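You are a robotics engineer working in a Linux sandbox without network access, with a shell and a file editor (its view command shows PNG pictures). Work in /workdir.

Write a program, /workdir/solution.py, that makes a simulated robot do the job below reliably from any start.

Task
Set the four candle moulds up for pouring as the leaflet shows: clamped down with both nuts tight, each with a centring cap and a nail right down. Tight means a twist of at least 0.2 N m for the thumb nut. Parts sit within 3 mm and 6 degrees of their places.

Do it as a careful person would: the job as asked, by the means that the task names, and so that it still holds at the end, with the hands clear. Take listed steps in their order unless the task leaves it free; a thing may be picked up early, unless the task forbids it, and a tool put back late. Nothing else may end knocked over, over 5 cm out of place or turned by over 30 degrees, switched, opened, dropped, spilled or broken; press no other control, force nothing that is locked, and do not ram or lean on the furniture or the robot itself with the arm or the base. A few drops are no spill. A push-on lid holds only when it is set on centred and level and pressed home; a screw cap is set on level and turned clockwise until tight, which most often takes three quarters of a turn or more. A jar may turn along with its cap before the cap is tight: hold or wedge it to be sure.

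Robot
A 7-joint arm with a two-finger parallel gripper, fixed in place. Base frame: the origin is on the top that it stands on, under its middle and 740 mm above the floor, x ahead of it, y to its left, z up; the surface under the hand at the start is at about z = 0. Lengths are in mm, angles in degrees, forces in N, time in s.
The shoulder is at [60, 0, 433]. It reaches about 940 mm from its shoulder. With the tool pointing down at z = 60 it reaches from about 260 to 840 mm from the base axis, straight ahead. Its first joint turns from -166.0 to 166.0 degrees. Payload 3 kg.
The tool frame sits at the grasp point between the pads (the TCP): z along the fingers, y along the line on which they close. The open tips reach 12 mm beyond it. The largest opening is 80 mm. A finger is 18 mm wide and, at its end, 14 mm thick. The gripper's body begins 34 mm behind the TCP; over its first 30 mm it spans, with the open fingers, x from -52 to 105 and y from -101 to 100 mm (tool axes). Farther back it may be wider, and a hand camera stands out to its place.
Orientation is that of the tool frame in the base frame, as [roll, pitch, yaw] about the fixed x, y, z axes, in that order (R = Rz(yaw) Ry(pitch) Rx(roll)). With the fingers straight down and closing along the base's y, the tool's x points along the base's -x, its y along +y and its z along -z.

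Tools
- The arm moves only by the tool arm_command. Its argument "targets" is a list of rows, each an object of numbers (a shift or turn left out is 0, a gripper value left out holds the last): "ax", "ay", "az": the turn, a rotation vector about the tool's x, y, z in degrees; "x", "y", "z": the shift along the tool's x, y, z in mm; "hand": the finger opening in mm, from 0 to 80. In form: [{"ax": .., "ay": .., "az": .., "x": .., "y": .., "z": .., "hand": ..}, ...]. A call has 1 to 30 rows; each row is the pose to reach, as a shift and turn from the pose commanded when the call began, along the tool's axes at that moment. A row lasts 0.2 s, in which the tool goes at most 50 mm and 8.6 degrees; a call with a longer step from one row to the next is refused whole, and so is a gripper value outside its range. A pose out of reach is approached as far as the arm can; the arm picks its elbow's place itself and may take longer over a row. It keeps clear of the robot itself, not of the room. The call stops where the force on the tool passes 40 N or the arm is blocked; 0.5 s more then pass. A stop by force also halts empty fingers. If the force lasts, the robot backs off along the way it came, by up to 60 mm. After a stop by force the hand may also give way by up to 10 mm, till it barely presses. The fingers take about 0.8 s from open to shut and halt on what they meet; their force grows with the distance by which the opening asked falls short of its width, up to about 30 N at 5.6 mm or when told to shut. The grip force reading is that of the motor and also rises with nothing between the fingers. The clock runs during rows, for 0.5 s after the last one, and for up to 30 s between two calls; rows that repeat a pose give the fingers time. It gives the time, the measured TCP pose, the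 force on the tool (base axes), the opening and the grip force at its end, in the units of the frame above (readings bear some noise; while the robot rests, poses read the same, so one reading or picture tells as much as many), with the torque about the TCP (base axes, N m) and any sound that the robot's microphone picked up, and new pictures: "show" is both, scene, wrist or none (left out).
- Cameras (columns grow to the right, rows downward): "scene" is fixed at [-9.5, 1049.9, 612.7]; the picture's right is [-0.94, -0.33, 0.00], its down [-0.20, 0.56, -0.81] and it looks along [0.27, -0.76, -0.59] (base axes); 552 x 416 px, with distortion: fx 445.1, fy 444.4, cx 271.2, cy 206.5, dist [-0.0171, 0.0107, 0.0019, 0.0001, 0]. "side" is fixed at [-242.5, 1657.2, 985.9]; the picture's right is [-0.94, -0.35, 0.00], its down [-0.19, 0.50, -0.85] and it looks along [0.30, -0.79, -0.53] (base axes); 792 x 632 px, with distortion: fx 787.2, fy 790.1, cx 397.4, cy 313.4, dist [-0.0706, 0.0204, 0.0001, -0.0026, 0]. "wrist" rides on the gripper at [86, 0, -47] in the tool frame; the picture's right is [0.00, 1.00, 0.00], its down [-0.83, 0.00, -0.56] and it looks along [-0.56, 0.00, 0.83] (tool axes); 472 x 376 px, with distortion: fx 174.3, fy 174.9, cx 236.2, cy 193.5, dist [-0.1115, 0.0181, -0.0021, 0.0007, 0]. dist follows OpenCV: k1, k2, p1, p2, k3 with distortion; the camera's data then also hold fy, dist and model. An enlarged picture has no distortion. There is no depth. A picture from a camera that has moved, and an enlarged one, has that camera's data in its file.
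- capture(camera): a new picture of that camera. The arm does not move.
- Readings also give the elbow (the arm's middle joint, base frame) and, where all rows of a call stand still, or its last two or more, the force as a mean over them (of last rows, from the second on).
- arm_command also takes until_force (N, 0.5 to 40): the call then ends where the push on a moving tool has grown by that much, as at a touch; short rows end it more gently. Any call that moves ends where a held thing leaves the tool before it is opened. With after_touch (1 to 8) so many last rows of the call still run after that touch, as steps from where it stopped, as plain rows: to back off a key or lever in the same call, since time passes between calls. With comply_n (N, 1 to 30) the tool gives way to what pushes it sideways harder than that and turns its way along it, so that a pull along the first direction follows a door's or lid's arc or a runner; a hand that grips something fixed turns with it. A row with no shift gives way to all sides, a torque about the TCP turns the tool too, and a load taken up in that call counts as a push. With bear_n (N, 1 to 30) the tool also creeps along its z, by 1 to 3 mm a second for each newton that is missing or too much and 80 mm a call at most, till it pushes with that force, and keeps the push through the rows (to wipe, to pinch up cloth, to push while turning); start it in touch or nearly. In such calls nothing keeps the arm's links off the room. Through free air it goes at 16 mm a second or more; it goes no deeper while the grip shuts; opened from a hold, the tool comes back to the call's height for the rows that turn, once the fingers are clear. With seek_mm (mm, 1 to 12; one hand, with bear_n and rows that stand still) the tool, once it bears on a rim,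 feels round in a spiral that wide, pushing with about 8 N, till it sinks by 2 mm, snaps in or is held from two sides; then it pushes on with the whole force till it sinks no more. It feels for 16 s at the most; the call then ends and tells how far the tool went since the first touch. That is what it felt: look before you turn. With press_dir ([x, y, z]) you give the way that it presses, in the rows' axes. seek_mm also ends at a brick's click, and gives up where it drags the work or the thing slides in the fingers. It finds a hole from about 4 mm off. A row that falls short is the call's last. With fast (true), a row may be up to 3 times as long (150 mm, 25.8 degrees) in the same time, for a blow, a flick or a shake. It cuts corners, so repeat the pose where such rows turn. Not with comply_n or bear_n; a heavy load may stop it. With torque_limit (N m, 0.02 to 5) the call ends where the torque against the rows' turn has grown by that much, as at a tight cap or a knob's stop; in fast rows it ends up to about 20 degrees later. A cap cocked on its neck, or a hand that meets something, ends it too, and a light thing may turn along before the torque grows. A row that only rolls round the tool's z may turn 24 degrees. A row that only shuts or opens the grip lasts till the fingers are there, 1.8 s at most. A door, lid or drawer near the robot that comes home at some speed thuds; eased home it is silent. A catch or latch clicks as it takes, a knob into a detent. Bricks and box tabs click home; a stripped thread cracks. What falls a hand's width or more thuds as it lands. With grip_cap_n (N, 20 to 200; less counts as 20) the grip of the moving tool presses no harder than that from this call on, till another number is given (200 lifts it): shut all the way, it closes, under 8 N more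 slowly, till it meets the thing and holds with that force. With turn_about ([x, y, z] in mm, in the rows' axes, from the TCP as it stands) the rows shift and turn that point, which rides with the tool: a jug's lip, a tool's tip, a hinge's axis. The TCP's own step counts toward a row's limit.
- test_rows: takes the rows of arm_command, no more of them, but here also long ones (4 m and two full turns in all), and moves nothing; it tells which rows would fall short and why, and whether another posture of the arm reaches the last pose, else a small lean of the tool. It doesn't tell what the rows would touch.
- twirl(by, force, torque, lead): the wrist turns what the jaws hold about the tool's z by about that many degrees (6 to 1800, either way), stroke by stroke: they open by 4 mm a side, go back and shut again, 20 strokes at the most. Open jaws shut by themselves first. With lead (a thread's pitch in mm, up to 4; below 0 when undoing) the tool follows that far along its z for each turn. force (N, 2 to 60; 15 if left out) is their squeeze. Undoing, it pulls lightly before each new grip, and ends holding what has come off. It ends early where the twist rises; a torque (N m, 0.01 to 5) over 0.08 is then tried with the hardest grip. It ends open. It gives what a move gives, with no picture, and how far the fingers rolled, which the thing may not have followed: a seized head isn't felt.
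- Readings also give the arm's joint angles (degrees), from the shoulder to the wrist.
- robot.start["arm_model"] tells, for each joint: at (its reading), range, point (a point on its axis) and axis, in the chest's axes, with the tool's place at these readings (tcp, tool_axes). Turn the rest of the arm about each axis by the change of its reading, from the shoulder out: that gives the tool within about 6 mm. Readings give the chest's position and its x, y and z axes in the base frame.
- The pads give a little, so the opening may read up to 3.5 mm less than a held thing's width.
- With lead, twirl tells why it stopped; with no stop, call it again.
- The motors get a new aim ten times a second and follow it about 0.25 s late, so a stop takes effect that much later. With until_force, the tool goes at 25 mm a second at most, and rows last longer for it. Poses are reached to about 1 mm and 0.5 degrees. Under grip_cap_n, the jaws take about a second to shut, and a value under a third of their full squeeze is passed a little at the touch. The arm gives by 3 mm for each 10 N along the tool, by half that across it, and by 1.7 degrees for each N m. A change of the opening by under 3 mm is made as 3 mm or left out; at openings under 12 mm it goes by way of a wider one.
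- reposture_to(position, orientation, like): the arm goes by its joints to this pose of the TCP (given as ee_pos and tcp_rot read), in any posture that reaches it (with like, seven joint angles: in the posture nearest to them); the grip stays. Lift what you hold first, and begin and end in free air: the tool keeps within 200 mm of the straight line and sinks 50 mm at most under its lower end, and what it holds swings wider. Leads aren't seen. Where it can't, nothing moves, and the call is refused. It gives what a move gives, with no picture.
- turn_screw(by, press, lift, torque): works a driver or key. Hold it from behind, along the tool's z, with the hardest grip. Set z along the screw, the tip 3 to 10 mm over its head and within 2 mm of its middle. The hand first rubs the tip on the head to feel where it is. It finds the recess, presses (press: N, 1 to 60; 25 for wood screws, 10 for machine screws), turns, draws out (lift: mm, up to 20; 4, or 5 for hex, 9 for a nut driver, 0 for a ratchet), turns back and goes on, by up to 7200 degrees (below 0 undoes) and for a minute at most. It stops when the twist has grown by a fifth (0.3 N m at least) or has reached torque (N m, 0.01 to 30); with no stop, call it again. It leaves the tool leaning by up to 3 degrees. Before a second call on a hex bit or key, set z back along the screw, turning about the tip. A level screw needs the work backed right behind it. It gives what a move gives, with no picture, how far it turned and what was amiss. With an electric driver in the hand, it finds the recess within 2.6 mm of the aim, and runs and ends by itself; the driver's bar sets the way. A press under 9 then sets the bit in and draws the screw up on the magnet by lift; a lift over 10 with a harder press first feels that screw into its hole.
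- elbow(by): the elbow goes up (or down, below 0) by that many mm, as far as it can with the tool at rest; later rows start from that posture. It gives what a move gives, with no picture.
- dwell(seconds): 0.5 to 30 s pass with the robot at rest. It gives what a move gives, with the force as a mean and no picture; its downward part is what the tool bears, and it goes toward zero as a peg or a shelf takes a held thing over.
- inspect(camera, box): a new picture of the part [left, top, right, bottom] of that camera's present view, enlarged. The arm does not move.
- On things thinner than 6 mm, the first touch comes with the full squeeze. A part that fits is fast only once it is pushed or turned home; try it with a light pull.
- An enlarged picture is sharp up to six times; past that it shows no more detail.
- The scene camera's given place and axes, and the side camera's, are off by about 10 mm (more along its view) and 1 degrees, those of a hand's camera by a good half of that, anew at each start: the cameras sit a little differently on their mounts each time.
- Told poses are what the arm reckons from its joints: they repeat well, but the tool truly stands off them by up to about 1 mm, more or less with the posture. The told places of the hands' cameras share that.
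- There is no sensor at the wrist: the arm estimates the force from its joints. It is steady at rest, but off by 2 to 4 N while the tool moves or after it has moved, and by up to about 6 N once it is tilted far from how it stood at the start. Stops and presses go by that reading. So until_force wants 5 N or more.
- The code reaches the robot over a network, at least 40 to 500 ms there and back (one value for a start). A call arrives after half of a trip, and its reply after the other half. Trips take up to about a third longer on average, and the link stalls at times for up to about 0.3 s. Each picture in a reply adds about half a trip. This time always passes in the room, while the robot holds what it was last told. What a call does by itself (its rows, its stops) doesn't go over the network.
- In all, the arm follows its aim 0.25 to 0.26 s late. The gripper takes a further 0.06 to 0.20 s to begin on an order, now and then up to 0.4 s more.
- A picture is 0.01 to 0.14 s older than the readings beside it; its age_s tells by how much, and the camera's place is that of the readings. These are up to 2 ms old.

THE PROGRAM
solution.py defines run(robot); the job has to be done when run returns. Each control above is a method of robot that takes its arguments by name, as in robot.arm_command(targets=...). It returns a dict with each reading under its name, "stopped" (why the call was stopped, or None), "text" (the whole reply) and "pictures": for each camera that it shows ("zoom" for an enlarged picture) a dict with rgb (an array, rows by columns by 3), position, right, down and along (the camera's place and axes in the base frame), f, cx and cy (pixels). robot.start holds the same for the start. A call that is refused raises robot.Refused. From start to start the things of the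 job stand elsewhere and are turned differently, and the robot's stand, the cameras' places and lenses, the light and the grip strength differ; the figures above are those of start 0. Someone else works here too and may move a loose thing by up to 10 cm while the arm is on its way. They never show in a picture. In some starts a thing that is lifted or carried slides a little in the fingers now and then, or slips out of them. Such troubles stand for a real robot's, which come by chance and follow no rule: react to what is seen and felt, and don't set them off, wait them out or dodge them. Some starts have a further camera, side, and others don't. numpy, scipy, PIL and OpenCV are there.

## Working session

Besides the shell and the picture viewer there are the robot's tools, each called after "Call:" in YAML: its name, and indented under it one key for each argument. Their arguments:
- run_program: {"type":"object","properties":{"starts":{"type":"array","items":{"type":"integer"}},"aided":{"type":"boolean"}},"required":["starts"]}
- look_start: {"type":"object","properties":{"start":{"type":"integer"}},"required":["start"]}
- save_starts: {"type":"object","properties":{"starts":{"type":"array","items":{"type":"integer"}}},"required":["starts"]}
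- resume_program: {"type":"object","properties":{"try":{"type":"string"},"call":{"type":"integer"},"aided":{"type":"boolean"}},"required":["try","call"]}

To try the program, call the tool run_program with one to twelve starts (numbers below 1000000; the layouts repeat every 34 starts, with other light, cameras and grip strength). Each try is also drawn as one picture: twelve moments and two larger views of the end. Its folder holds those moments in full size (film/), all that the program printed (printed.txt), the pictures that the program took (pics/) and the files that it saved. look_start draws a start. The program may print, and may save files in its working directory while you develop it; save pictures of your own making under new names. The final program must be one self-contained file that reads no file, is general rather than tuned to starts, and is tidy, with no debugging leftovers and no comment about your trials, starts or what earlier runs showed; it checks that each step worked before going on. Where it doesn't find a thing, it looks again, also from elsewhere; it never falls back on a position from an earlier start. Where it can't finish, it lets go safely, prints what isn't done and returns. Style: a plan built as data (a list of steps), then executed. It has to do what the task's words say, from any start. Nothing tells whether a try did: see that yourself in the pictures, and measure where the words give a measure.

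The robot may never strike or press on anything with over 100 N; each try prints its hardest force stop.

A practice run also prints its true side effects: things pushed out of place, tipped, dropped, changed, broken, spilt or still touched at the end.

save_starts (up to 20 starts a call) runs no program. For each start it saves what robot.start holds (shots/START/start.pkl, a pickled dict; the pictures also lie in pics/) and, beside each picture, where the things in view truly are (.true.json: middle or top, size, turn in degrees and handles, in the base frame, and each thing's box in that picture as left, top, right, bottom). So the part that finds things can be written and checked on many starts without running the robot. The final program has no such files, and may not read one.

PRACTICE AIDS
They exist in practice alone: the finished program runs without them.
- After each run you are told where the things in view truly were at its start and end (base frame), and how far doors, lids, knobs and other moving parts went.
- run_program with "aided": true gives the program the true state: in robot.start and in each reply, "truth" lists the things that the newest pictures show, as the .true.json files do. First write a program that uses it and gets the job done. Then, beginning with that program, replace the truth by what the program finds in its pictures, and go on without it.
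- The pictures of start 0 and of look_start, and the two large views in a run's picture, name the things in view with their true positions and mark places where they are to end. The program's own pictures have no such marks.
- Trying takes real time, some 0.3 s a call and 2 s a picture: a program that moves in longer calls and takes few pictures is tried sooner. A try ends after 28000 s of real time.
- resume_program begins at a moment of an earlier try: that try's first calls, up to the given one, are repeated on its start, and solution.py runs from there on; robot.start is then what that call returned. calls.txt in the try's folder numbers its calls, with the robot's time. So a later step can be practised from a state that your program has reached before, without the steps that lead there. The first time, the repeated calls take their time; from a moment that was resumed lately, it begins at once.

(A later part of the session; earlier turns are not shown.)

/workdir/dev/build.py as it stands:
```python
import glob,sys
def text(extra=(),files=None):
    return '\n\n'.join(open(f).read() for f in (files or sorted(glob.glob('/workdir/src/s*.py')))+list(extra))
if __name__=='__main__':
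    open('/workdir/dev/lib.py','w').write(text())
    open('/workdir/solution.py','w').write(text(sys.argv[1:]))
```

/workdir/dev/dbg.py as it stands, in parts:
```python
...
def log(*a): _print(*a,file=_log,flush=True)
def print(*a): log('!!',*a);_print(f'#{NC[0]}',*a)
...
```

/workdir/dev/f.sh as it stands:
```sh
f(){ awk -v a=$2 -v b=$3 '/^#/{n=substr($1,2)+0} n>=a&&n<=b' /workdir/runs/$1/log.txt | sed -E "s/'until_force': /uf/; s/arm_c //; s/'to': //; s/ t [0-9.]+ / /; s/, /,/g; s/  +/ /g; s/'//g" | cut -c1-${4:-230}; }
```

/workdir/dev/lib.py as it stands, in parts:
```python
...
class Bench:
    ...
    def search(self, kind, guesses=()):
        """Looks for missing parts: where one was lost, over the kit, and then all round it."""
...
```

```bash
cd /workdir && . dev/f.sh; for k in 375 379 394 400 402 428 388; do echo "--- $k"; f 033_start$k 400 700 150 | grep -v -e repos -e '== ' | grep -B2 -A3 -E "^#[0-9]+ \{\[-?[0-8],-?[0-2],-[0-9],-?[01],-?[01],-?[01]\]\} .* w 1[34]\." | cut -c1-140 | head -7; done
```

```text
--- 375
#562 {uf9,[-75,0,76,0,0,0]} [171.4,-122.9,36.3] F [-1.7,-2.7,1.1] w 27.8 0.1 [-33,37,-3,157,-38,33,10] 
#563 {[0,0,0,0,0,0,0]} [171.4,-122.9,36.4] F [-1.6,-2.8,1.2] w 14.1 41.0 [-33,37,-3,157,-38,33,10] 
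#564 {[6,0,-6,0,0,0]} [171.1,-122.6,44.3] F [-1.8,-2.2,-2.0] w 14.1 41.3 [-33,35,-3,158,-38,34,9] 
#565 {uf9,[-7,1,-7,0,0,0]} [181.3,-123.0,44.2] F [-1.9,-1.5,-1.4] w 14.1 41.1 [-33,35,-2,157,-36,35,8] 
#566 {[79,0,-78,0,0,0]} [180.5,-122.3,155.6] F [-1.1,-1.8,-1.4] w 14.1 40.6 [-36,7,4,167,-24,51,-3] 
 sight_load #567 0.69 [-0. -0.1 -0.9 -0.2 -0. -0.5] [ 178.9 -122.1 127.7 0.2 0.1 39.4]
--- 379
#544 {uf9,[-75,0,76,0,0,0]} [170.2,-143.8,35.9] F [-0.1,-0.1,-0.4] w 28.1 0.0 [-38,37,-6,155,-12,33,-2] 
#545 {[0,0,0,0,0,0,0]} [170.1,-143.9,36.0] F [-0.4,-0.3,-0.3] w 13.9 40.9 [-38,37,-6,155,-11,33,-2] 
#546 {[6,0,-6,0,0,0]} [169.9,-143.6,43.9] F [0.1,0.1,-0.2] w 13.9 40.5 [-38,35,-6,156,-11,34,-2] 
#547 {uf9,[-10,-4,-10,0,0,0]} [179.7,-153.8,43.7] F [-0.2,-0.9,-0.1] w 13.9 41.0 [-38,35,-6,154,-11,36,-2] 
#548 {[78,0,-78,0,0,0]} [179.3,-153.6,155.2] F [-0.6,-0.9,-0.3] w 13.9 41.3 [-37,10,-7,162,-11,53,-4] 
 sight_load #549 0.72 [-0.3 0.2 -0.5 0. 0.4 -0.4] [ 177.3 -152.3 127.8 0.1 -0.1 44.2]
--- 394
#542 {uf9,[-75,0,76,0,0,0]} [156.8,-136.5,36.5] F [-1.9,3.3,-0.5] w 27.8 0.0 [-54,37,2,156,-24,34,9] 
#543 {[0,0,0,0,0,0,0]} [156.7,-136.4,36.5] F [-1.9,3.2,-0.3] w 13.8 44.0 [-54,37,2,156,-24,34,9] 
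#544 {[6,0,-6,0,0,0]} [156.4,-136.4,44.4] F [-2.2,2.8,0.0] w 13.8 44.3 [-55,35,3,157,-24,35,8] 
#545 {uf9,[-14,14,-14,0,0,0]} [181.5,-136.4,44.4] F [-1.1,2.4,0.5] w 13.8 44.3 [-54,35,6,154,-21,37,9] 
#546 {[79,0,-78,0,0,0]} [181.1,-135.7,155.5] F [-2.1,3.1,-0.6] w 13.8 44.5 [-57,9,12,163,-10,53,0] 
 sight_load #547 0.71 [-0.1 -0.1 -0.8 -0.3 -0.8 -0.2] [ 179.9 -134.8 127.5 -0.6 -0. 39.7]
--- 400
#575 {uf9,[-76,0,76,0,0,0]} [159.2,-140.1,35.6] F [0.6,-0.7,0.4] w 27.9 0.2 [-38,37,-6,156,-15,32,-1] 
#576 {[0,0,0,0,0,0,0]} [159.2,-140.1,35.6] F [0.7,-0.8,0.4] w 13.9 36.0 [-38,37,-6,156,-15,32,-1] 
#577 {[6,0,-5,0,0,0]} [158.8,-140.0,43.5] F [1.8,-0.6,0.8] w 13.9 35.9 [-38,35,-6,157,-14,33,-1] 
#578 {uf9,[-16,-11,-16,0,0,0]} [173.8,-159.9,43.4] F [1.1,-0.8,-0.3] w 13.9 36.0 [-38,36,-6,153,-14,36,-2] 
#579 {[80,0,-78,0,0,0]} [173.2,-159.6,155.1] F [1.9,0.1,0.5] w 13.9 36.1 [-37,10,-8,162,-14,53,-5] 
 sight_load #580 0.65 [ 0.2 0.4 -0.6 -0. -0.5 -0.1] [ 172.1 -159.2 127.7 -0.1 -0.2 46.9]
--- 402
#609 {uf9,[-89,0,62,1,0,0]} [166.4,-122.7,35.6] F [-1.2,1.4,0.9] w 80.1 0.1 [-25,43,-15,149,20,48,-16] 
#610 {[0,0,0,0,0,0,0]} [166.4,-122.8,35.7] F [-1.2,1.5,0.8] w 14.1 23.1 [-25,43,-15,149,20,47,-16] 
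#611 {[7,0,-4,0,0,0]} [166.3,-122.8,43.4] F [-0.4,0.5,-2.1] w 14.1 23.0 [-24,41,-15,150,19,48,-16] 
#612 {uf9,[-8,14,-11,0,0,0]} [186.6,-122.7,43.3] F [-3.3,-0.2,1.0] w 14.1 23.0 [-24,41,-14,148,20,50,-14] 
#613 {[91,1,-63,0,0,0]} [186.1,-122.4,154.9] F [-1.1,-1.0,-1.8] w 14.1 22.5 [-19,17,-23,157,9,63,-7] 
 sight_load #614 0.75 [ 0.5 0.2 0. 0.1 0.1 -0. ] [ 185. -120.5 128.2 0.3 -0.3 43.9]
--- 428
#542 {uf9,[-76,0,75,0,0,0]} [156.3,-136.8,35.8] F [-0.2,-2.0,0.0] w 28.1 0.1 [-33,38,-10,156,1,31,-9] 
#543 {[0,0,0,0,0,0,0]} [156.3,-136.9,35.8] F [-0.2,-1.9,0.0] w 14.0 31.1 [-33,38,-10,156,1,31,-9] 
#544 {[6,0,-5,0,0,0]} [156.1,-136.7,43.6] F [1.8,-5.0,-0.5] w 14.0 30.7 [-32,36,-10,157,1,32,-9] 
#545 {uf9,[-20,2,-21,0,0,0]} [181.5,-151.4,43.2] F [-0.4,-2.0,-1.4] w 14.0 31.0 [-32,36,-10,153,1,36,-8] 
#546 {[79,1,-78,0,0,0]} [180.7,-150.9,155.3] F [-0.3,-2.3,-0.8] w 14.0 31.0 [-28,10,-16,162,-5,54,-5] 
 sight_load #547 0.71 [-0.3 0.1 -0.1 -0.1 -0.3 -0.3] [ 178.7 -149.4 128.2 -0.1 0. 39.4]
--- 388
#588 {uf9,[-75,0,76,0,0,0]} [-78.1,-163.5,35.6] F [0.5,-1.7,1.2] w 27.2 0.2 [-95,39,-17,152,-5,34,-14] 
#589 {[0,0,0,0,0,0,0]} [-78.1,-163.6,35.8] F [0.5,-1.5,1.2] w 14.2 26.9 [-95,39,-17,152,-5,34,-14] 
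#590 {[6,0,-6,0,0,0]} [-77.9,-163.3,44.2] F [-0.4,-0.9,0.9] w 14.2 26.3 [-94,38,-18,152,-6,35,-14] 
#591 {uf9,[-7,0,-7,0,0,0]} [-78.0,-173.9,43.6] F [-0.4,1.6,0.0] w 14.2 27.1 [-95,38,-17,151,-6,36,-14] 
#592 {[79,0,-79,0,0,0]} [-77.9,-173.8,155.4] F [0.0,-1.2,0.3] w 14.2 27.0 [-88,13,-26,159,-14,53,-11] 
 sight_load #593 0.75 [ 0. -0. -0.3 -0. -0.2 0. ] [ -77.6 -172.3 128.1 0. -0.1 -2.5]
```

```bash
cd /workdir && cat > dev/a10.py <<'E'
import glob,re,sys,numpy as np
rows=[]
for f in sorted(glob.glob('/workdir/runs/03[1-9]*/log.txt')):
    name='';D={1:[],2:[]};G=[];N={1:[],2:[]}
    for l in open(f):
        if l.startswith('=='):name=l
        m=re.search(r'(tighten|nip) nut (\d)',name)
        if m and 'torque_limit' in l:
            g=float(re.search(r' w \S+ (\S+)',l)[1]);G.append(g)
            tq=eval(re.findall(r'\[[^\]]*\]',l.split(' w ')[1])[1])[2]
            (D if m[1]=='tighten' else N)[int(m[2])].append((tq,'torque' in l.split(']')[-1]))
    if G:rows.append((np.median(G),f.split('/')[3],*['stops %d/%d nip %s'%(sum(s for _,s in D[k]),len(D[k]),' '.join('%.2f'%t for t,_ in N[k])) for k in(1,2)]))
for r in sorted(rows):print('%.0f'%r[0],*r[1:],sep=' | ')
E
python3 dev/a10.py
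```

```text
21 | 031_start302 | stops 2/2 nip 0.35 0.18 0.28 | stops 2/3 nip 0.18 0.35 0.26
21 | 033_start384 | stops 2/2 nip 0.37 0.32 0.17 | stops 2/3 nip 0.03 -0.08 0.02
23 | 033_start402 | stops 2/3 nip 0.20 0.04 0.10 | stops 2/2 nip 0.05 -0.01 0.07
24 | 032_start346 | stops 2/3 nip -0.13 0.22 -0.09 | stops 2/2 nip 0.02 0.02 0.03
24 | 031_start289 | stops 2/6 nip -0.07 0.08 | stops 2/3 nip -0.20 0.04 0.07
25 | 031_start303 | stops 2/3 nip 0.08 0.12 | stops 2/2 nip 0.37 0.32 0.43
25 | 031_start298 | stops 2/5 nip 0.27 0.23 | stops 2/4 nip 0.27 0.28 -0.03
26 | 032_start348 | stops 2/3 nip -0.13 -0.37 | stops 2/2 nip 0.28 0.40 0.15 0.25
27 | 032_start368 | stops 2/7 nip 0.29 0.47 | stops 2/3 nip 0.46 0.44 0.34 0.15 0.01
27 | 033_start388 | stops 2/4 nip 0.04 0.13 0.12 | stops 2/2 nip 0.00 -0.06
27 | 031_start314 | stops 2/2 nip 0.44 0.23 0.20 | stops 2/3 nip 0.20 0.18 0.25 0.29
29 | 032_start361 | stops 2/5 nip 0.31 0.41 | stops 2/2 nip 0.58 0.56 0.54
30 | 031_start295 | stops 2/3 nip 0.39 0.37 | stops 2/2 nip 0.37 0.23 0.20 0.13 0.14
31 | 031_start296 | stops 2/5 nip 0.24 0.16 | stops 2/2 nip 0.36 0.21 0.25
31 | 033_start428 | stops 2/4 nip 0.15 0.17 | stops 2/3 nip 0.34 0.30
32 | 031_start300 | stops 2/3 nip 0.42 0.44 0.50 | stops 2/3 nip 0.34 0.15
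32 | 033_start390 | stops 2/4 nip 0.49 0.63 | stops 2/3 nip 0.57 0.47 0.54 0.57 0.45
32 | 033_start436 | stops 2/2 nip 0.04 0.11 | stops 2/2 nip 0.21 0.35
33 | 031_start297 | stops 2/4 nip 0.18 0.31 0.25 | stops 2/5 nip 0.39 0.52
33 | 032_start373 | stops 2/3 nip 0.10 0.07 -0.19 | stops 2/2 nip 0.16 0.34
33 | 032_start351 | stops 2/4 nip 0.26 0.06 | stops 2/2 nip 0.04 -0.02
34 | 033_start385 | stops 2/5 nip 0.30 0.29 | stops 2/3 nip -0.06 -0.09 -0.10
34 | 031_start294 | stops 2/3 nip 0.35 0.28 | stops 2/3 nip 0.50 0.72 0.59
35 | 032_start356 | stops 2/3 nip -0.07 0.04 | stops 2/2 nip -0.15 -0.05 -0.35
36 | 033_start400 | stops 2/3 nip -0.07 0.08 -0.16 | stops 2/2 nip 0.05 0.04 -0.24 -0.11
37 | 032_start340 | stops 2/4 nip -0.07 -0.15 | stops 2/2 nip 0.25 0.21 0.20 0.35
37 | 032_start342 | stops 2/2 nip -0.18 -0.20 -0.15 -0.01 | stops 2/2 nip 0.11 0.18 0.18 -0.04
37 | 032_start360 | stops 2/2 nip 0.59 0.67 | stops 2/3 nip 0.44 0.54 -0.03 -0.04 0.00
38 | 031_start304 | stops 2/4 nip 0.48 0.56 | stops 2/2 nip 0.01 -0.16 0.03
41 | 032_start355 | stops 2/2 nip -0.03 0.00 0.13 0.04 | stops 2/2 nip 0.38 0.43
41 | 033_start375 | stops 2/4 nip 0.52 0.53 | stops 2/2 nip 0.23 0.07 0.26
41 | 033_start379 | stops 2/4 nip 0.27 0.10 0.01 | stops 2/4 nip 0.19 0.54 0.47
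42 | 032_start343 | stops 2/3 nip 0.39 0.39 | stops 2/4 nip 0.47 0.48 0.34
43 | 031_start305 | stops 2/3 nip 0.06 0.22 | stops 2/2 nip 0.48 0.31
43 | 033_start401 | stops 2/3 nip 0.17 0.13 | stops 2/2 nip 0.67 0.63
44 | 033_start394 | stops 2/4 nip 0.24 0.33 | stops 2/4 nip 0.26 0.09 0.09
```

```bash
cd /workdir && export OMP_NUM_THREADS=1 && cp -r src my/src_b033 && python3 dev/build.py && wc -l solution.py && awk 'length>100' solution.py; python3 -m pyflakes solution.py 2>&1 | head; grep -n -E "open\(|pickle|imwrite|truth|log\(|TODO|debug|print\(" solution.py; python3 - <<'E'
import ast,re,collections
s=open('solution.py').read();t=ast.parse(s)
names=[n.name for n in ast.walk(t) if isinstance(n,(ast.FunctionDef,ast.ClassDef))]
for n in t.body:
    if isinstance(n,ast.Assign):names+=[x.id for tg in n.targets for x in ast.walk(tg) if isinstance(x,ast.Name)]
    if isinstance(n,(ast.Import,ast.ImportFrom)):names+=[a.asname or a.name for a in n.names]
print('unused:',[n for n in set(names) if len(re.findall(r'\b'+n+r'\b',s))<2])
E
grep -n "#" solution.py | cut -c1-150; rm -rf runs/032_*/pics
```

```text
2008 solution.py
python3.13: No module named pyflakes
1993:            print(f"{name}: {setback}")
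2000:        print("Not done: the kit wasn't found, so nothing is set up")
2006:            print("Not done: " + ", ".join(name for name, _, _ in plan[done:]))
2008:    print("The moulds are ready for pouring.")
unused: []
30:# ---------------------------------------------------------------------------------------- geometry
295:# ------------------------------------------------------------------------------- the things' shapes
352:    holds: list  # Where the pads may take it: height, width, and how much higher they may sit.
353:    entry: float  # How deep its seat guides it.
354:    tilts: tuple  # How it may lie when it has fallen over.
355:    stages: tuple  # The tilts at which it may be set down on its way to upright.
356:    keyed: bool = False  # Whether it has a long axis to be lined up.
357:    drops: tuple = (0,)  # How far above its seat it may be let go.
358:    slide: float = 0  # How far the fingers may draw it over the ground.
359:    give: float = 0  # The share of its width by which the fingers may squash it.
360:    leeway: tuple = (2.5, 2)  # How far beside and above its seat it may be seen once let go.
361:    contrast: float = 1  # How bold its edges have to be in a search, if wood grain mimics it.
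390:# -------------------------------------------------------------------------------------- kinematics
398:# Balls that cover the arm from the elbow on: joint frame (7 is the tool's), x, y, z, radius.
408:# Upright parts of the robot itself (its column, its foot, its mast): x, y, top, radius.
505:# ------------------------------------------------------------------------------------------ vision
508:GRAIN = 0.19  # Maps of distances count in steps of this many pixels, so that each takes one byte.
839:# ---------------------------------------------------------------------------------------- planning
843:TALLEST = 100  # The hand swings above this height, so it misses things that have been moved.
844:BERTH = 17  # The room that the hand keeps from things as it swings past.
845:SPARE = 13  # How much wider than a part the fingers open.
846:SHUT = 1.2  # Fingers that are closer than this hold nothing.
869:    T: np.ndarray  # The tool's pose.
871:    least: float  # The fingers haven't got the part if they close further than this.
872:    leeway: float  # How much higher the pads may sit.
873:    aside: float = 0  # How far the hand stands off the part, which the closing fingers draw in.
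1030:            if gaps[0] < -20:  # The mast stands in the hollow of the forearm, which the balls fill.
1075:# --------------------------------------------------------------------------------------- the robot
1087:        self.aim = self.told  # The pose that is commanded, as the robot reckons it.
1088:        self.load = None  # The held part, posed in the tool frame.
1089:        self.clue = self.T  # Near where a part was last lost.
1090:        self.jams = []  # The postures in which the arm has been blocked.
1221:# --------------------------------------------------------------------------------------- the bench
1223:# Shares of a thing's edges that have to be seen where it is thought to be.
1235:        self.yard = None  # Spots among the kit and just before it, to set parts down on.
1546:# ----------------------------------------------------------------------------------------- the job
1548:HOVER = 45  # How high over a part the hand stands to look at it closely.
1549:# The sideways shifts that are tried in turn when a part catches on the rim of its seat.
1551:NAIL_TRUST = np.array([0.5, 1, 0.5, 1, 0.5, 1])  # A held nail's lean toward the lens shows poorly.
1553:ROUND_NUT = 38  # The opening with which the fingers turn freely round a nut.
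1554:STROKES = (108, 72, 36)  # Turns that bring the pads from flat to flat of a nut's ten.
1597:        self.trying, self.flops = [], []  # The tool's pose in this try, and in those that failed.
```

Call:
run_program:
  starts: [1022,1027,1029,1032,1033,1037,1038,1039,1042,1044,1049,1051]

```text
start 1022: the program ran to its end; ended at 1711 s after 684 calls; force stops 0; side effects: none; picture: runs/034_start1022/film.png
truly, at the start (base frame, mm): cooling plate middle [244.0, 261.0, 43.0], turned -98.0 degrees; single mould middle [320.0, 79.0, 43.0], turned -91.0 degrees; centring cap middle [225.0, 81.0, 21.0], turned -91.0 degrees; long nail middle [274.0, 588.0, 59.0], turned -90.0 degrees; single mould middle [319.0, -3.0, 43.0], turned -91.0 degrees; centring cap middle [224.0, -1.0, 21.0], turned -91.0 degrees; long nail middle [274.0, 543.0, 59.0], turned -90.0 degrees; single mould middle [415.0, 77.0, 43.0], turned -91.0 degrees; centring cap middle [222.0, -83.0, 21.0], turned -91.0 degrees; long nail middle [274.0, 498.0, 59.0], turned -90.0 degrees; single mould middle [414.0, -5.0, 43.0], turned -91.0 degrees; centring cap middle [317.0, -85.0, 21.0], turned -91.0 degrees; long nail middle [274.0, 453.0, 59.0], turned -90.0 degrees; clamp plate middle [382.0, 520.0, 25.0], turned -90.0 degrees; thumb nut middle [212.0, 555.0, 17.0], turned -90.0 degrees; thumb nut middle [171.0, 442.0, 11.0], turned -76.0 degrees
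truly, at the end (base frame, mm): cooling plate middle [245.0, 262.0, 43.0], turned -97.0 degrees; single mould middle [213.0, 303.0, 44.0], turned -87.0 degrees; centring cap middle [277.0, 220.0, 82.0], turned -97.0 degrees; long nail middle [203.0, 229.0, 64.0], turned -40.0 degrees; single mould middle [286.0, 294.0, 44.0], turned -38.0 degrees; centring cap middle [286.0, 294.0, 83.0], turned -97.0 degrees; long nail middle [276.0, 220.0, 64.0], turned -53.0 degrees; single mould middle [203.0, 229.0, 44.0], turned -73.0 degrees; centring cap middle [213.0, 303.0, 83.0], turned -95.0 degrees; long nail middle [213.0, 303.0, 64.0], turned -108.0 degrees; single mould middle [277.0, 220.0, 44.0], turned -66.0 degrees; centring cap middle [203.0, 229.0, 83.0], turned -98.0 degrees; long nail middle [286.0, 294.0, 64.0], turned -144.0 degrees; clamp plate middle [245.0, 262.0, 78.0], turned -97.0 degrees; thumb nut middle [233.0, 173.0, 76.0], turned 115.0 degrees; thumb nut middle [256.0, 351.0, 76.0], turned -42.0 degrees
fit cap 1: the fingers didn't close on the cap
fit cap 1: the cap isn't where it was
The moulds are ready for pouring.

start 1027: the program ran to its end; ended at 1460 s after 643 calls; force stops 0; side effects: none; picture: runs/034_start1027/film.png
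truly, at the start (base frame, mm): cooling plate middle [244.0, 265.0, 43.0], turned -84.0 degrees; single mould middle [310.0, 85.0, 43.0], turned -95.0 degrees; centring cap middle [215.0, 93.0, 21.0], turned -95.0 degrees; long nail middle [274.0, 594.0, 59.0], turned -87.0 degrees; single mould middle [303.0, 4.0, 43.0], turned -95.0 degrees; centring cap middle [209.0, 11.0, 21.0], turned -95.0 degrees; long nail middle [276.0, 549.0, 59.0], turned -87.0 degrees; single mould middle [405.0, 78.0, 43.0], turned -95.0 degrees; centring cap middle [202.0, -71.0, 21.0], turned -95.0 degrees; long nail middle [278.0, 504.0, 59.0], turned -87.0 degrees; single mould middle [398.0, -4.0, 43.0], turned -95.0 degrees; centring cap middle [334.0, -73.0, 21.0], turned -175.0 degrees; long nail middle [280.0, 459.0, 59.0], turned -87.0 degrees; clamp plate middle [384.0, 530.0, 25.0], turned -87.0 degrees; thumb nut middle [224.0, 597.0, 17.0], turned -136.0 degrees; thumb nut middle [193.0, 428.0, 17.0], turned -84.0 degrees
truly, at the end (base frame, mm): cooling plate middle [244.0, 265.0, 43.0], turned -84.0 degrees; single mould middle [204.0, 298.0, 44.0], turned -46.0 degrees; centring cap middle [211.0, 224.0, 83.0], turned -85.0 degrees; long nail middle [211.0, 224.0, 64.0], turned -42.0 degrees; single mould middle [278.0, 305.0, 44.0], turned -40.0 degrees; centring cap middle [277.0, 305.0, 83.0], turned -84.0 degrees; long nail middle [285.0, 231.0, 64.0], turned -137.0 degrees; single mould middle [212.0, 224.0, 44.0], turned -47.0 degrees; centring cap middle [204.0, 298.0, 83.0], turned -84.0 degrees; long nail middle [204.0, 298.0, 64.0], turned -107.0 degrees; single mould middle [285.0, 231.0, 44.0], turned -72.0 degrees; centring cap middle [285.0, 231.0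, 82.0], turned -85.0 degrees; long nail middle [277.0, 305.0, 64.0], turned -108.0 degrees; clamp plate middle [245.0, 265.0, 78.0], turned -85.0 degrees; thumb nut middle [253.0, 175.0, 76.0], turned -13.0 degrees; thumb nut middle [235.0, 354.0, 76.0], turned -100.0 degrees
The moulds are ready for pouring.

start 1029: the program ran to its end; ended at 1686 s after 696 calls; force stops 1, the hardest at 40 N; side effects: none; picture: runs/034_start1029/film.png
truly, at the start (base frame, mm): cooling plate middle [260.0, 210.0, 43.0], turned -90.0 degrees; single mould middle [321.0, 39.0, 43.0], turned -93.0 degrees; centring cap middle [226.0, 45.0, 21.0], turned -93.0 degrees; long nail middle [277.0, 545.0, 59.0], turned -92.0 degrees; single mould middle [316.0, -43.0, 43.0], turned -93.0 degrees; centring cap middle [221.0, -37.0, 21.0], turned -93.0 degrees; long nail middle [275.0, 500.0, 59.0], turned -92.0 degrees; single mould middle [415.0, 33.0, 43.0], turned -93.0 degrees; centring cap middle [216.0, -119.0, 21.0], turned -93.0 degrees; long nail middle [274.0, 455.0, 59.0], turned -92.0 degrees; single mould middle [411.0, -49.0, 43.0], turned -93.0 degrees; centring cap middle [311.0, -125.0, 21.0], turned -93.0 degrees; long nail middle [272.0, 410.0, 59.0], turned -92.0 degrees; clamp plate middle [382.0, 474.0, 25.0], turned -92.0 degrees; thumb nut middle [221.0, 543.0, 17.0], turned -8.0 degrees; thumb nut middle [211.0, 434.0, 17.0], turned -92.0 degrees
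truly, at the end (base frame, mm): cooling plate middle [260.0, 210.0, 43.0], turned -90.0 degrees; single mould middle [223.0, 247.0, 44.0], turned -64.0 degrees; centring cap middle [223.0, 246.0, 82.0], turned 89.0 degrees; long nail middle [222.0, 173.0, 64.0], turned -45.0 degrees; single mould middle [297.0, 247.0, 44.0], turned -52.0 degrees; centring cap middle [297.0, 246.0, 83.0], turned -90.0 degrees; long nail middle [296.0, 172.0, 64.0], turned -91.0 degrees; single mould middle [296.0, 172.0, 44.0], turned -69.0 degrees; centring cap middle [296.0, 172.0, 83.0], turned -91.0 degrees; long nail middle [223.0, 246.0, 64.0], turned -127.0 degrees; single mould middle [223.0, 173.0, 44.0], turned -34.0 degrees; centring cap middle [222.0, 173.0, 82.0], turned -90.0 degrees; long nail middle [297.0, 246.0, 64.0], turned -98.0 degrees; clamp plate middle [260.0, 210.0, 78.0], turned -90.0 degrees; thumb nut middle [259.0, 120.0, 76.0], turned 175.0 degrees; thumb nut middle [260.0, 300.0, 76.0], turned -114.0 degrees
fit mould 1: the fingers didn't close on the mould
fit mould 1: the mould isn't where it was
fit nut 2: the nut has left the fingers
The moulds are ready for pouring.

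start 1032: the program ran to its end; ended at 1489 s after 681 calls; force stops 0; side effects: none; picture: runs/034_start1032/film.png
truly, at the start (base frame, mm): cooling plate middle [242.0, 253.0, 43.0], turned -87.0 degrees; single mould middle [288.0, 86.0, 43.0], turned -89.0 degrees; centring cap middle [193.0, 84.0, 21.0], turned -89.0 degrees; long nail middle [277.0, 584.0, 59.0], turned -92.0 degrees; single mould middle [290.0, 4.0, 43.0], turned -89.0 degrees; centring cap middle [195.0, 2.0, 21.0], turned -89.0 degrees; long nail middle [275.0, 539.0, 59.0], turned -92.0 degrees; single mould middle [383.0, 89.0, 43.0], turned -89.0 degrees; centring cap middle [197.0, -80.0, 21.0], turned -89.0 degrees; long nail middle [274.0, 494.0, 59.0], turned -92.0 degrees; single mould middle [385.0, 7.0, 43.0], turned -89.0 degrees; centring cap middle [292.0, -78.0, 21.0], turned -89.0 degrees; long nail middle [272.0, 449.0, 59.0], turned -92.0 degrees; clamp plate middle [382.0, 513.0, 25.0], turned -92.0 degrees; thumb nut middle [237.0, 568.0, 17.0], turned 115.0 degrees; thumb nut middle [214.0, 433.0, 17.0], turned -37.0 degrees
truly, at the end (base frame, mm): cooling plate middle [242.0, 253.0, 43.0], turned -87.0 degrees; single mould middle [203.0, 289.0, 44.0], turned -46.0 degrees; centring cap middle [208.0, 215.0, 83.0], turned -87.0 degrees; long nail middle [208.0, 215.0, 64.0], turned -43.0 degrees; single mould middle [277.0, 292.0, 44.0], turned -71.0 degrees; centring cap middle [277.0, 293.0, 82.0], turned -87.0 degrees; long nail middle [280.0, 219.0, 64.0], turned -73.0 degrees; single mould middle [207.0, 215.0, 44.0], turned -58.0 degrees; centring cap middle [204.0, 289.0, 83.0], turned -86.0 degrees; long nail middle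 [204.0, 289.0, 64.0], turned -133.0 degrees; single mould middle [281.0, 219.0, 44.0], turned -53.0 degrees; centring cap middle [280.0, 219.0, 82.0], turned -89.0 degrees; long nail middle [277.0, 293.0, 64.0], turned -87.0 degrees; clamp plate middle [242.0, 253.0, 78.0], turned -87.0 degrees; thumb nut middle [247.0, 163.0, 76.0], turned -45.0 degrees; thumb nut middle [237.0, 343.0, 76.0], turned -62.0 degrees
The moulds are ready for pouring.

start 1033: the program ran to its end; ended at 1873 s after 784 calls; force stops 1, the hardest at 40 N; side effects: none; picture: runs/034_start1033/film.png
truly, at the start (base frame, mm): cooling plate middle [263.0, 294.0, 43.0], turned -93.0 degrees; single mould middle [295.0, 130.0, 43.0], turned -89.0 degrees; centring cap middle [200.0, 128.0, 21.0], turned -89.0 degrees; long nail middle [274.0, 638.0, 59.0], turned -90.0 degrees; single mould middle [315.0, 44.0, 43.0], turned -93.0 degrees; centring cap middle [201.0, 46.0, 21.0], turned -89.0 degrees; long nail middle [274.0, 593.0, 59.0], turned -90.0 degrees; single mould middle [407.0, 148.0, 43.0], turned -105.0 degrees; centring cap middle [202.0, -36.0, 21.0], turned -89.0 degrees; long nail middle [274.0, 548.0, 59.0], turned -90.0 degrees; single mould middle [391.0, 50.0, 43.0], turned -89.0 degrees; centring cap middle [297.0, -34.0, 21.0], turned -89.0 degrees; long nail middle [274.0, 503.0, 59.0], turned -90.0 degrees; clamp plate middle [382.0, 570.0, 25.0], turned -90.0 degrees; thumb nut middle [196.0, 633.0, 17.0], turned 27.0 degrees; thumb nut middle [169.0, 505.0, 10.0], turned -152.0 degrees
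truly, at the end (base frame, mm): cooling plate middle [264.0, 294.0, 43.0], turned -93.0 degrees; single mould middle [229.0, 333.0, 44.0], turned -45.0 degrees; centring cap middle [226.0, 259.0, 82.0], turned 89.0 degrees; long nail middle [226.0, 259.0, 64.0], turned -41.0 degrees; single mould middle [303.0, 329.0, 44.0], turned -52.0 degrees; centring cap middle [230.0, 333.0, 82.0], turned -93.0 degrees; long nail middle [299.0, 256.0, 64.0], turned -116.0 degrees; single mould middle [225.0, 259.0, 44.0], turned -81.0 degrees; centring cap middle [303.0, 329.0, 82.0], turned -93.0 degrees; long nail middle [230.0, 333.0, 64.0], turned -72.0 degrees; single mould middle [299.0, 255.0, 44.0], turned -107.0 degrees; centring cap middle [298.0, 256.0, 82.0], turned -93.0 degrees; long nail middle [303.0, 329.0, 64.0], turned -101.0 degrees; clamp plate middle [265.0, 294.0, 78.0], turned -93.0 degrees; thumb nut middle [259.0, 205.0, 76.0], turned -152.0 degrees; thumb nut middle [268.0, 384.0, 76.0], turned 130.0 degrees
fit mould 2: the mould stopped 11 mm above its seat
fit cap 1: the fingers didn't close on the cap
fit cap 1: the cap isn't where it was
The moulds are ready for pouring.

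start 1037: the program ran to its end; ended at 1768 s after 758 calls; force stops 0; side effects: none; picture: runs/034_start1037/film.png
truly, at the start (base frame, mm): cooling plate middle [250.0, 169.0, 43.0], turned -98.0 degrees; single mould middle [310.0, -20.0, 43.0], turned -97.0 degrees; centring cap middle [216.0, -9.0, 21.0], turned -97.0 degrees; long nail middle [274.0, 488.0, 59.0], turned -90.0 degrees; single mould middle [300.0, -101.0, 43.0], turned -97.0 degrees; centring cap middle [206.0, -90.0, 21.0], turned -97.0 degrees; long nail middle [274.0, 443.0, 59.0], turned -90.0 degrees; single mould middle [404.0, -31.0, 43.0], turned -97.0 degrees; centring cap middle [196.0, -171.0, 21.0], turned -97.0 degrees; long nail middle [274.0, 398.0, 59.0], turned -90.0 degrees; single mould middle [395.0, -112.0, 43.0], turned -97.0 degrees; centring cap middle [291.0, -183.0, 21.0], turned -97.0 degrees; long nail middle [274.0, 353.0, 59.0], turned -90.0 degrees; clamp plate middle [382.0, 420.0, 25.0], turned -90.0 degrees; thumb nut middle [190.0, 490.0, 17.0], turned -151.0 degrees; thumb nut middle [212.0, 375.0, 17.0], turned -90.0 degrees
truly, at the end (base frame, mm): cooling plate middle [250.0, 169.0, 43.0], turned -98.0 degrees; single mould middle [291.0, 200.0, 44.0], turned -58.0 degrees; centring cap middle [291.0, 200.0, 83.0], turned -98.0 degrees; long nail middle [209.0, 138.0, 64.0], turned -45.0 degrees; single mould middle [219.0, 211.0, 44.0], turned 4.0 degrees; centring cap middle [218.0, 211.0, 83.0], turned -98.0 degrees; long nail middle [281.0, 127.0, 64.0], turned -52.0 degrees; single mould middle [208.0, 138.0, 44.0], turned -57.0 degrees; centring cap middle [281.0, 127.0, 83.0], turned -98.0 degrees; long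 nail middle [218.0, 211.0, 64.0], turned -61.0 degrees; single mould middle [282.0, 128.0, 44.0], turned -30.0 degrees; centring cap middle [209.0, 138.0, 83.0], turned -97.0 degrees; long nail middle [291.0, 200.0, 64.0], turned -104.0 degrees; clamp plate middle [250.0, 169.0, 78.0], turned -98.0 degrees; thumb nut middle [237.0, 80.0, 76.0], turned 47.0 degrees; thumb nut middle [262.0, 258.0, 76.0], turned -88.0 degrees
fit mould 1: the mould isn't where it was
fit mould 3: the mould has left the fingers
fit nut 2: the nut has left the fingers
The moulds are ready for pouring.

start 1038: the program ran to its end; ended at 1626 s after 712 calls; force stops 0; side effects: none; picture: runs/034_start1038/film.png
truly, at the start (base frame, mm): cooling plate middle [239.0, 264.0, 43.0], turned -82.0 degrees; single mould middle [315.0, 91.0, 43.0], turned -161.0 degrees; centring cap middle [218.0, 76.0, 21.0], turned -89.0 degrees; long nail middle [274.0, 588.0, 59.0], turned -90.0 degrees; single mould middle [315.0, -3.0, 43.0], turned -89.0 degrees; centring cap middle [220.0, -6.0, 21.0], turned -89.0 degrees; long nail middle [274.0, 543.0, 59.0], turned -90.0 degrees; single mould middle [408.0, 81.0, 43.0], turned -89.0 degrees; centring cap middle [222.0, -88.0, 21.0], turned -89.0 degrees; long nail middle [274.0, 498.0, 59.0], turned -90.0 degrees; single mould middle [410.0, -1.0, 43.0], turned -89.0 degrees; centring cap middle [317.0, -85.0, 21.0], turned -89.0 degrees; long nail middle [274.0, 453.0, 59.0], turned -90.0 degrees; clamp plate middle [382.0, 520.0, 25.0], turned -90.0 degrees; thumb nut middle [172.0, 590.0, 12.0], turned 79.0 degrees; thumb nut middle [195.0, 470.0, 17.0], turned 111.0 degrees
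truly, at the end (base frame, mm): cooling plate middle [240.0, 264.0, 43.0], turned -82.0 degrees; single mould middle [198.0, 297.0, 44.0], turned -137.0 degrees; centring cap middle [199.0, 297.0, 83.0], turned -82.0 degrees; long nail middle [207.0, 223.0, 64.0], turned -38.0 degrees; single mould middle [272.0, 306.0, 44.0], turned -21.0 degrees; centring cap middle [271.0, 306.0, 82.0], turned -81.0 degrees; long nail middle [281.0, 233.0, 64.0], turned -134.0 degrees; single mould middle [208.0, 223.0, 44.0], turned -81.0 degrees; centring cap middle [281.0, 233.0, 83.0], turned -84.0 degrees; long nail middle [199.0, 296.0, 64.0], turned -120.0 degrees; single mould middle [282.0, 233.0, 44.0], turned -5.0 degrees; centring cap middle [208.0, 223.0, 83.0], turned -84.0 degrees; long nail middle [271.0, 306.0, 64.0], turned -128.0 degrees; clamp plate middle [241.0, 265.0, 78.0], turned -83.0 degrees; thumb nut middle [228.0, 354.0, 76.0], turned 63.0 degrees; thumb nut middle [252.0, 175.0, 76.0], turned -49.0 degrees
fit mould 2: the fingers didn't close on the mould
fit mould 2: the mould isn't where it was
The moulds are ready for pouring.

start 1039: the program ran to its end; ended at 1528 s after 627 calls; force stops 0; side effects: none; picture: runs/034_start1039/film.png
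truly, at the start (base frame, mm): cooling plate middle [260.0, 260.0, 43.0], turned -90.0 degrees; single mould middle [322.0, 94.0, 43.0], turned -60.0 degrees; centring cap middle [220.0, 82.0, 21.0], turned -90.0 degrees; long nail middle [274.0, 588.0, 59.0], turned -90.0 degrees; single mould middle [315.0, 0.0, 43.0], turned -90.0 degrees; centring cap middle [220.0, 0.0, 21.0], turned -90.0 degrees; long nail middle [274.0, 543.0, 59.0], turned -90.0 degrees; single mould middle [410.0, 82.0, 43.0], turned -90.0 degrees; centring cap middle [220.0, -82.0, 21.0], turned -90.0 degrees; long nail middle [274.0, 498.0, 59.0], turned -90.0 degrees; single mould middle [410.0, 0.0, 43.0], turned -90.0 degrees; centring cap middle [315.0, -82.0, 21.0], turned -90.0 degrees; long nail middle [274.0, 453.0, 59.0], turned -90.0 degrees; clamp plate middle [382.0, 520.0, 25.0], turned -90.0 degrees; thumb nut middle [229.0, 563.0, 17.0], turned 177.0 degrees; thumb nut middle [223.0, 473.0, 17.0], turned 146.0 degrees
truly, at the end (base frame, mm): cooling plate middle [260.0, 260.0, 43.0], turned -90.0 degrees; single mould middle [223.0, 297.0, 44.0], turned -32.0 degrees; centring cap middle [223.0, 298.0, 83.0], turned 88.0 degrees; long nail middle [222.0, 223.0, 64.0], turned -30.0 degrees; single mould middle [297.0, 297.0, 44.0], turned -41.0 degrees; centring cap middle [297.0, 297.0, 83.0], turned -91.0 degrees; long nail middle [297.0, 223.0, 64.0], turned -96.0 degrees; single mould middle [223.0, 223.0, 44.0], turned -43.0 degrees; centring cap middle [297.0, 223.0, 82.0], turned -90.0 degrees; long nail middle [223.0, 298.0, 64.0], turned -130.0 degrees; single mould middle [297.0, 223.0, 44.0], turned -75.0 degrees; centring cap middle [222.0, 223.0,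 83.0], turned -89.0 degrees; long nail middle [297.0, 297.0, 64.0], turned -131.0 degrees; clamp plate middle [261.0, 260.0, 78.0], turned -90.0 degrees; thumb nut middle [260.0, 170.0, 76.0], turned -39.0 degrees; thumb nut middle [260.0, 350.0, 76.0], turned 173.0 degrees
The moulds are ready for pouring.

start 1042: the program ran to its end; ended at 1470 s after 658 calls; force stops 0; side effects: none; picture: runs/034_start1042/film.png
truly, at the start (base frame, mm): cooling plate middle [247.0, 257.0, 43.0], turned -102.0 degrees; single mould middle [302.0, 81.0, 43.0], turned -88.0 degrees; centring cap middle [207.0, 78.0, 21.0], turned -88.0 degrees; long nail middle [273.0, 583.0, 59.0], turned -90.0 degrees; single mould middle [304.0, -1.0, 43.0], turned -88.0 degrees; centring cap middle [209.0, -4.0, 21.0], turned -88.0 degrees; long nail middle [273.0, 538.0, 59.0], turned -90.0 degrees; single mould middle [397.0, 83.0, 43.0], turned -88.0 degrees; centring cap middle [212.0, -86.0, 21.0], turned -88.0 degrees; long nail middle [273.0, 493.0, 59.0], turned -90.0 degrees; single mould middle [378.0, 6.0, 43.0], turned -71.0 degrees; centring cap middle [307.0, -83.0, 21.0], turned -88.0 degrees; long nail middle [273.0, 448.0, 59.0], turned -90.0 degrees; clamp plate middle [381.0, 515.0, 25.0], turned -90.0 degrees; thumb nut middle [221.0, 581.0, 17.0], turned -145.0 degrees; thumb nut middle [194.0, 430.0, 17.0], turned 161.0 degrees
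truly, at the end (base frame, mm): cooling plate middle [247.0, 257.0, 43.0], turned -102.0 degrees; single mould middle [219.0, 301.0, 44.0], turned -70.0 degrees; centring cap middle [204.0, 228.0, 83.0], turned 77.0 degrees; long nail middle [204.0, 228.0, 64.0], turned -19.0 degrees; single mould middle [291.0, 286.0, 44.0], turned -42.0 degrees; centring cap middle [292.0, 285.0, 82.0], turned -102.0 degrees; long nail middle [276.0, 213.0, 64.0], turned -81.0 degrees; single mould middle [204.0, 229.0, 44.0], turned -21.0 degrees; centring cap middle [220.0, 301.0, 83.0], turned -101.0 degrees; long nail middle [220.0, 301.0, 64.0], turned -80.0 degrees; single mould middle [276.0, 213.0, 44.0], turned -38.0 degrees; centring cap middle [276.0, 213.0, 82.0], turned -102.0 degrees; long nail middle [292.0, 285.0, 64.0], turned -109.0 degrees; clamp plate middle [248.0, 257.0, 78.0], turned -102.0 degrees; thumb nut middle [229.0, 169.0, 76.0], turned 63.0 degrees; thumb nut middle [266.0, 345.0, 76.0], turned 99.0 degrees
The moulds are ready for pouring.

start 1044: the program ran to its end; ended at 1560 s after 681 calls; force stops 0; side effects: none; picture: runs/034_start1044/film.png
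truly, at the start (base frame, mm): cooling plate middle [256.0, 262.0, 43.0], turned -100.0 degrees; single mould middle [319.0, 80.0, 43.0], turned -92.0 degrees; centring cap middle [224.0, 84.0, 21.0], turned -92.0 degrees; long nail middle [274.0, 588.0, 59.0], turned -90.0 degrees; single mould middle [316.0, -2.0, 43.0], turned -92.0 degrees; centring cap middle [221.0, 2.0, 21.0], turned -92.0 degrees; long nail middle [274.0, 543.0, 59.0], turned -90.0 degrees; single mould middle [414.0, 77.0, 43.0], turned -92.0 degrees; centring cap middle [218.0, -80.0, 21.0], turned -92.0 degrees; long nail middle [274.0, 498.0, 59.0], turned -90.0 degrees; single mould middle [411.0, -5.0, 43.0], turned -92.0 degrees; centring cap middle [313.0, -84.0, 21.0], turned -92.0 degrees; long nail middle [274.0, 453.0, 59.0], turned -90.0 degrees; clamp plate middle [382.0, 520.0, 25.0], turned -90.0 degrees; thumb nut middle [165.0, 592.0, 13.0], turned -98.0 degrees; thumb nut middle [212.0, 475.0, 17.0], turned -90.0 degrees
truly, at the end (base frame, mm): cooling plate middle [257.0, 262.0, 43.0], turned -100.0 degrees; single mould middle [227.0, 305.0, 44.0], turned -68.0 degrees; centring cap middle [213.0, 232.0, 83.0], turned -99.0 degrees; long nail middle [213.0, 232.0, 64.0], turned -41.0 degrees; single mould middle [300.0, 292.0, 44.0], turned -72.0 degrees; centring cap middle [301.0, 292.0, 83.0], turned -100.0 degrees; long nail middle [286.0, 219.0, 64.0], turned -136.0 degrees; single mould middle [213.0, 232.0, 44.0], turned -77.0 degrees; centring cap middle [226.0, 305.0, 83.0], turned -101.0 degrees; long nail middle [226.0, 305.0, 64.0], turned -122.0 degrees; single mould middle [287.0, 219.0, 44.0], turned -40.0 degrees; centring cap middle [286.0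, 219.0, 82.0], turned -100.0 degrees; long nail middle [301.0, 292.0, 64.0], turned -110.0 degrees; clamp plate middle [257.0, 262.0, 78.0], turned -101.0 degrees; thumb nut middle [273.0, 351.0, 76.0], turned 166.0 degrees; thumb nut middle [240.0, 173.0, 76.0], turned 29.0 degrees
fit mould 2: the mould isn't where it was
The moulds are ready for pouring.

start 1049: the program ran to its end; ended at 1544 s after 646 calls; force stops 0; side effects: none; picture: runs/034_start1049/film.png
truly, at the start (base frame, mm): cooling plate middle [250.0, 364.0, 43.0], turned -93.0 degrees; single mould middle [305.0, 186.0, 43.0], turned -92.0 degrees; centring cap middle [210.0, 188.0, 21.0], turned -92.0 degrees; long nail middle [278.0, 697.0, 59.0], turned -91.0 degrees; single mould middle [303.0, 104.0, 43.0], turned -92.0 degrees; centring cap middle [208.0, 106.0, 21.0], turned -92.0 degrees; long nail middle [278.0, 652.0, 59.0], turned -91.0 degrees; single mould middle [400.0, 183.0, 43.0], turned -92.0 degrees; centring cap middle [206.0, 24.0, 21.0], turned -92.0 degrees; long nail middle [277.0, 607.0, 59.0], turned -91.0 degrees; single mould middle [378.0, 107.0, 43.0], turned -172.0 degrees; centring cap middle [301.0, 22.0, 21.0], turned -92.0 degrees; long nail middle [277.0, 562.0, 59.0], turned -91.0 degrees; clamp plate middle [385.0, 628.0, 25.0], turned -91.0 degrees; thumb nut middle [173.0, 691.0, 10.0], turned 117.0 degrees; thumb nut middle [215.0, 584.0, 17.0], turned -91.0 degrees
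truly, at the end (base frame, mm): cooling plate middle [250.0, 364.0, 43.0], turned -94.0 degrees; single mould middle [215.0, 403.0, 44.0], turned -61.0 degrees; centring cap middle [210.0, 330.0, 83.0], turned -92.0 degrees; long nail middle [210.0, 330.0, 64.0], turned -26.0 degrees; single mould middle [289.0, 398.0, 44.0], turned -39.0 degrees; centring cap middle [216.0, 403.0, 83.0], turned -94.0 degrees; long nail middle [284.0, 325.0, 64.0], turned -146.0 degrees; single mould middle [210.0, 329.0, 44.0], turned -37.0 degrees; centring cap middle [289.0, 399.0, 83.0], turned -94.0 degrees; long nail middle [216.0, 403.0, 64.0], turned -101.0 degrees; single mould middle [284.0, 324.0, 44.0], turned -159.0 degrees; centring cap middle [284.0, 325.0, 82.0], turned -94.0 degrees; long nail middle [289.0, 399.0, 64.0], turned -132.0 degrees; clamp plate middle [251.0, 363.0, 78.0], turned -94.0 degrees; thumb nut middle [255.0, 453.0, 76.0], turned 127.0 degrees; thumb nut middle [244.0, 274.0, 76.0], turned -160.0 degrees
The moulds are ready for pouring.

start 1051: the program ran to its end; ended at 1418 s after 623 calls; force stops 0; side effects: none; picture: runs/034_start1051/film.png
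truly, at the start (base frame, mm): cooling plate middle [276.0, 197.0, 43.0], turned 97.0 degrees; single mould middle [315.0, 32.0, 43.0], turned -90.0 degrees; centring cap middle [220.0, 32.0, 21.0], turned -90.0 degrees; long nail middle [279.0, 529.0, 59.0], turned -91.0 degrees; single mould middle [315.0, -50.0, 43.0], turned -90.0 degrees; centring cap middle [220.0, -50.0, 21.0], turned -90.0 degrees; long nail middle [278.0, 484.0, 59.0], turned -91.0 degrees; single mould middle [410.0, 32.0, 43.0], turned -90.0 degrees; centring cap middle [220.0, -132.0, 21.0], turned -90.0 degrees; long nail middle [277.0, 439.0, 59.0], turned -91.0 degrees; single mould middle [410.0, -50.0, 43.0], turned -90.0 degrees; centring cap middle [301.0, -123.0, 21.0], turned -25.0 degrees; long nail middle [277.0, 394.0, 59.0], turned -91.0 degrees; clamp plate middle [386.0, 458.0, 25.0], turned -91.0 degrees; thumb nut middle [231.0, 508.0, 17.0], turned 173.0 degrees; thumb nut middle [208.0, 377.0, 17.0], turned -155.0 degrees
truly, at the end (base frame, mm): cooling plate middle [276.0, 197.0, 43.0], turned 97.0 degrees; single mould middle [308.0, 239.0, 44.0], turned -68.0 degrees; centring cap middle [307.0, 238.0, 83.0], turned -83.0 degrees; long nail middle [244.0, 156.0, 64.0], turned -50.0 degrees; single mould middle [317.0, 165.0, 44.0], turned -51.0 degrees; centring cap middle [317.0, 165.0, 83.0], turned -82.0 degrees; long nail middle [234.0, 229.0, 64.0], turned -59.0 degrees; single mould middle [235.0, 229.0, 44.0], turned -53.0 degrees; centring cap middle [234.0, 229.0, 82.0], turned -83.0 degrees; long nail middle [317.0, 165.0, 64.0], turned -90.0 degrees; single mould middle [244.0, 156.0, 44.0], turned -6.0 degrees; centring cap middle [244.0, 156.0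, 82.0], turned 97.0 degrees; long nail middle [307.0, 238.0, 64.0], turned -82.0 degrees; clamp plate middle [276.0, 197.0, 78.0], turned -82.0 degrees; thumb nut middle [288.0, 108.0, 76.0], turned -50.0 degrees; thumb nut middle [264.0, 286.0, 76.0], turned 133.0 degrees
The moulds are ready for pouring.
```

```bash
cd /workdir && python3 - <<'E'
import cv2,numpy as np,glob,os
ims=[]
for d in sorted(glob.glob('runs/034_*')):
    fs=sorted(glob.glob(d+'/pics/*.png'),key=lambda f:int(os.path.basename(f).split('_')[0]))
    im=cv2.imread(fs[-1]);s=min(380/im.shape[1],320/im.shape[0]);im=cv2.resize(im,None,fx=s,fy=s);o=np.zeros((322,382,3),np.uint8);o[:im.shape[0],:im.shape[1]]=im
    cv2.putText(o,d.split('start')[1],(5,22),0,.7,(0,255,255),2);ims.append(o)
cv2.imwrite('my/b.png',np.vstack([np.hstack(ims[i:i+4]) for i in (0,4,8)]))
E
cmp solution.py runs/034_start1022/solution.py && echo same
```

```text
same
```

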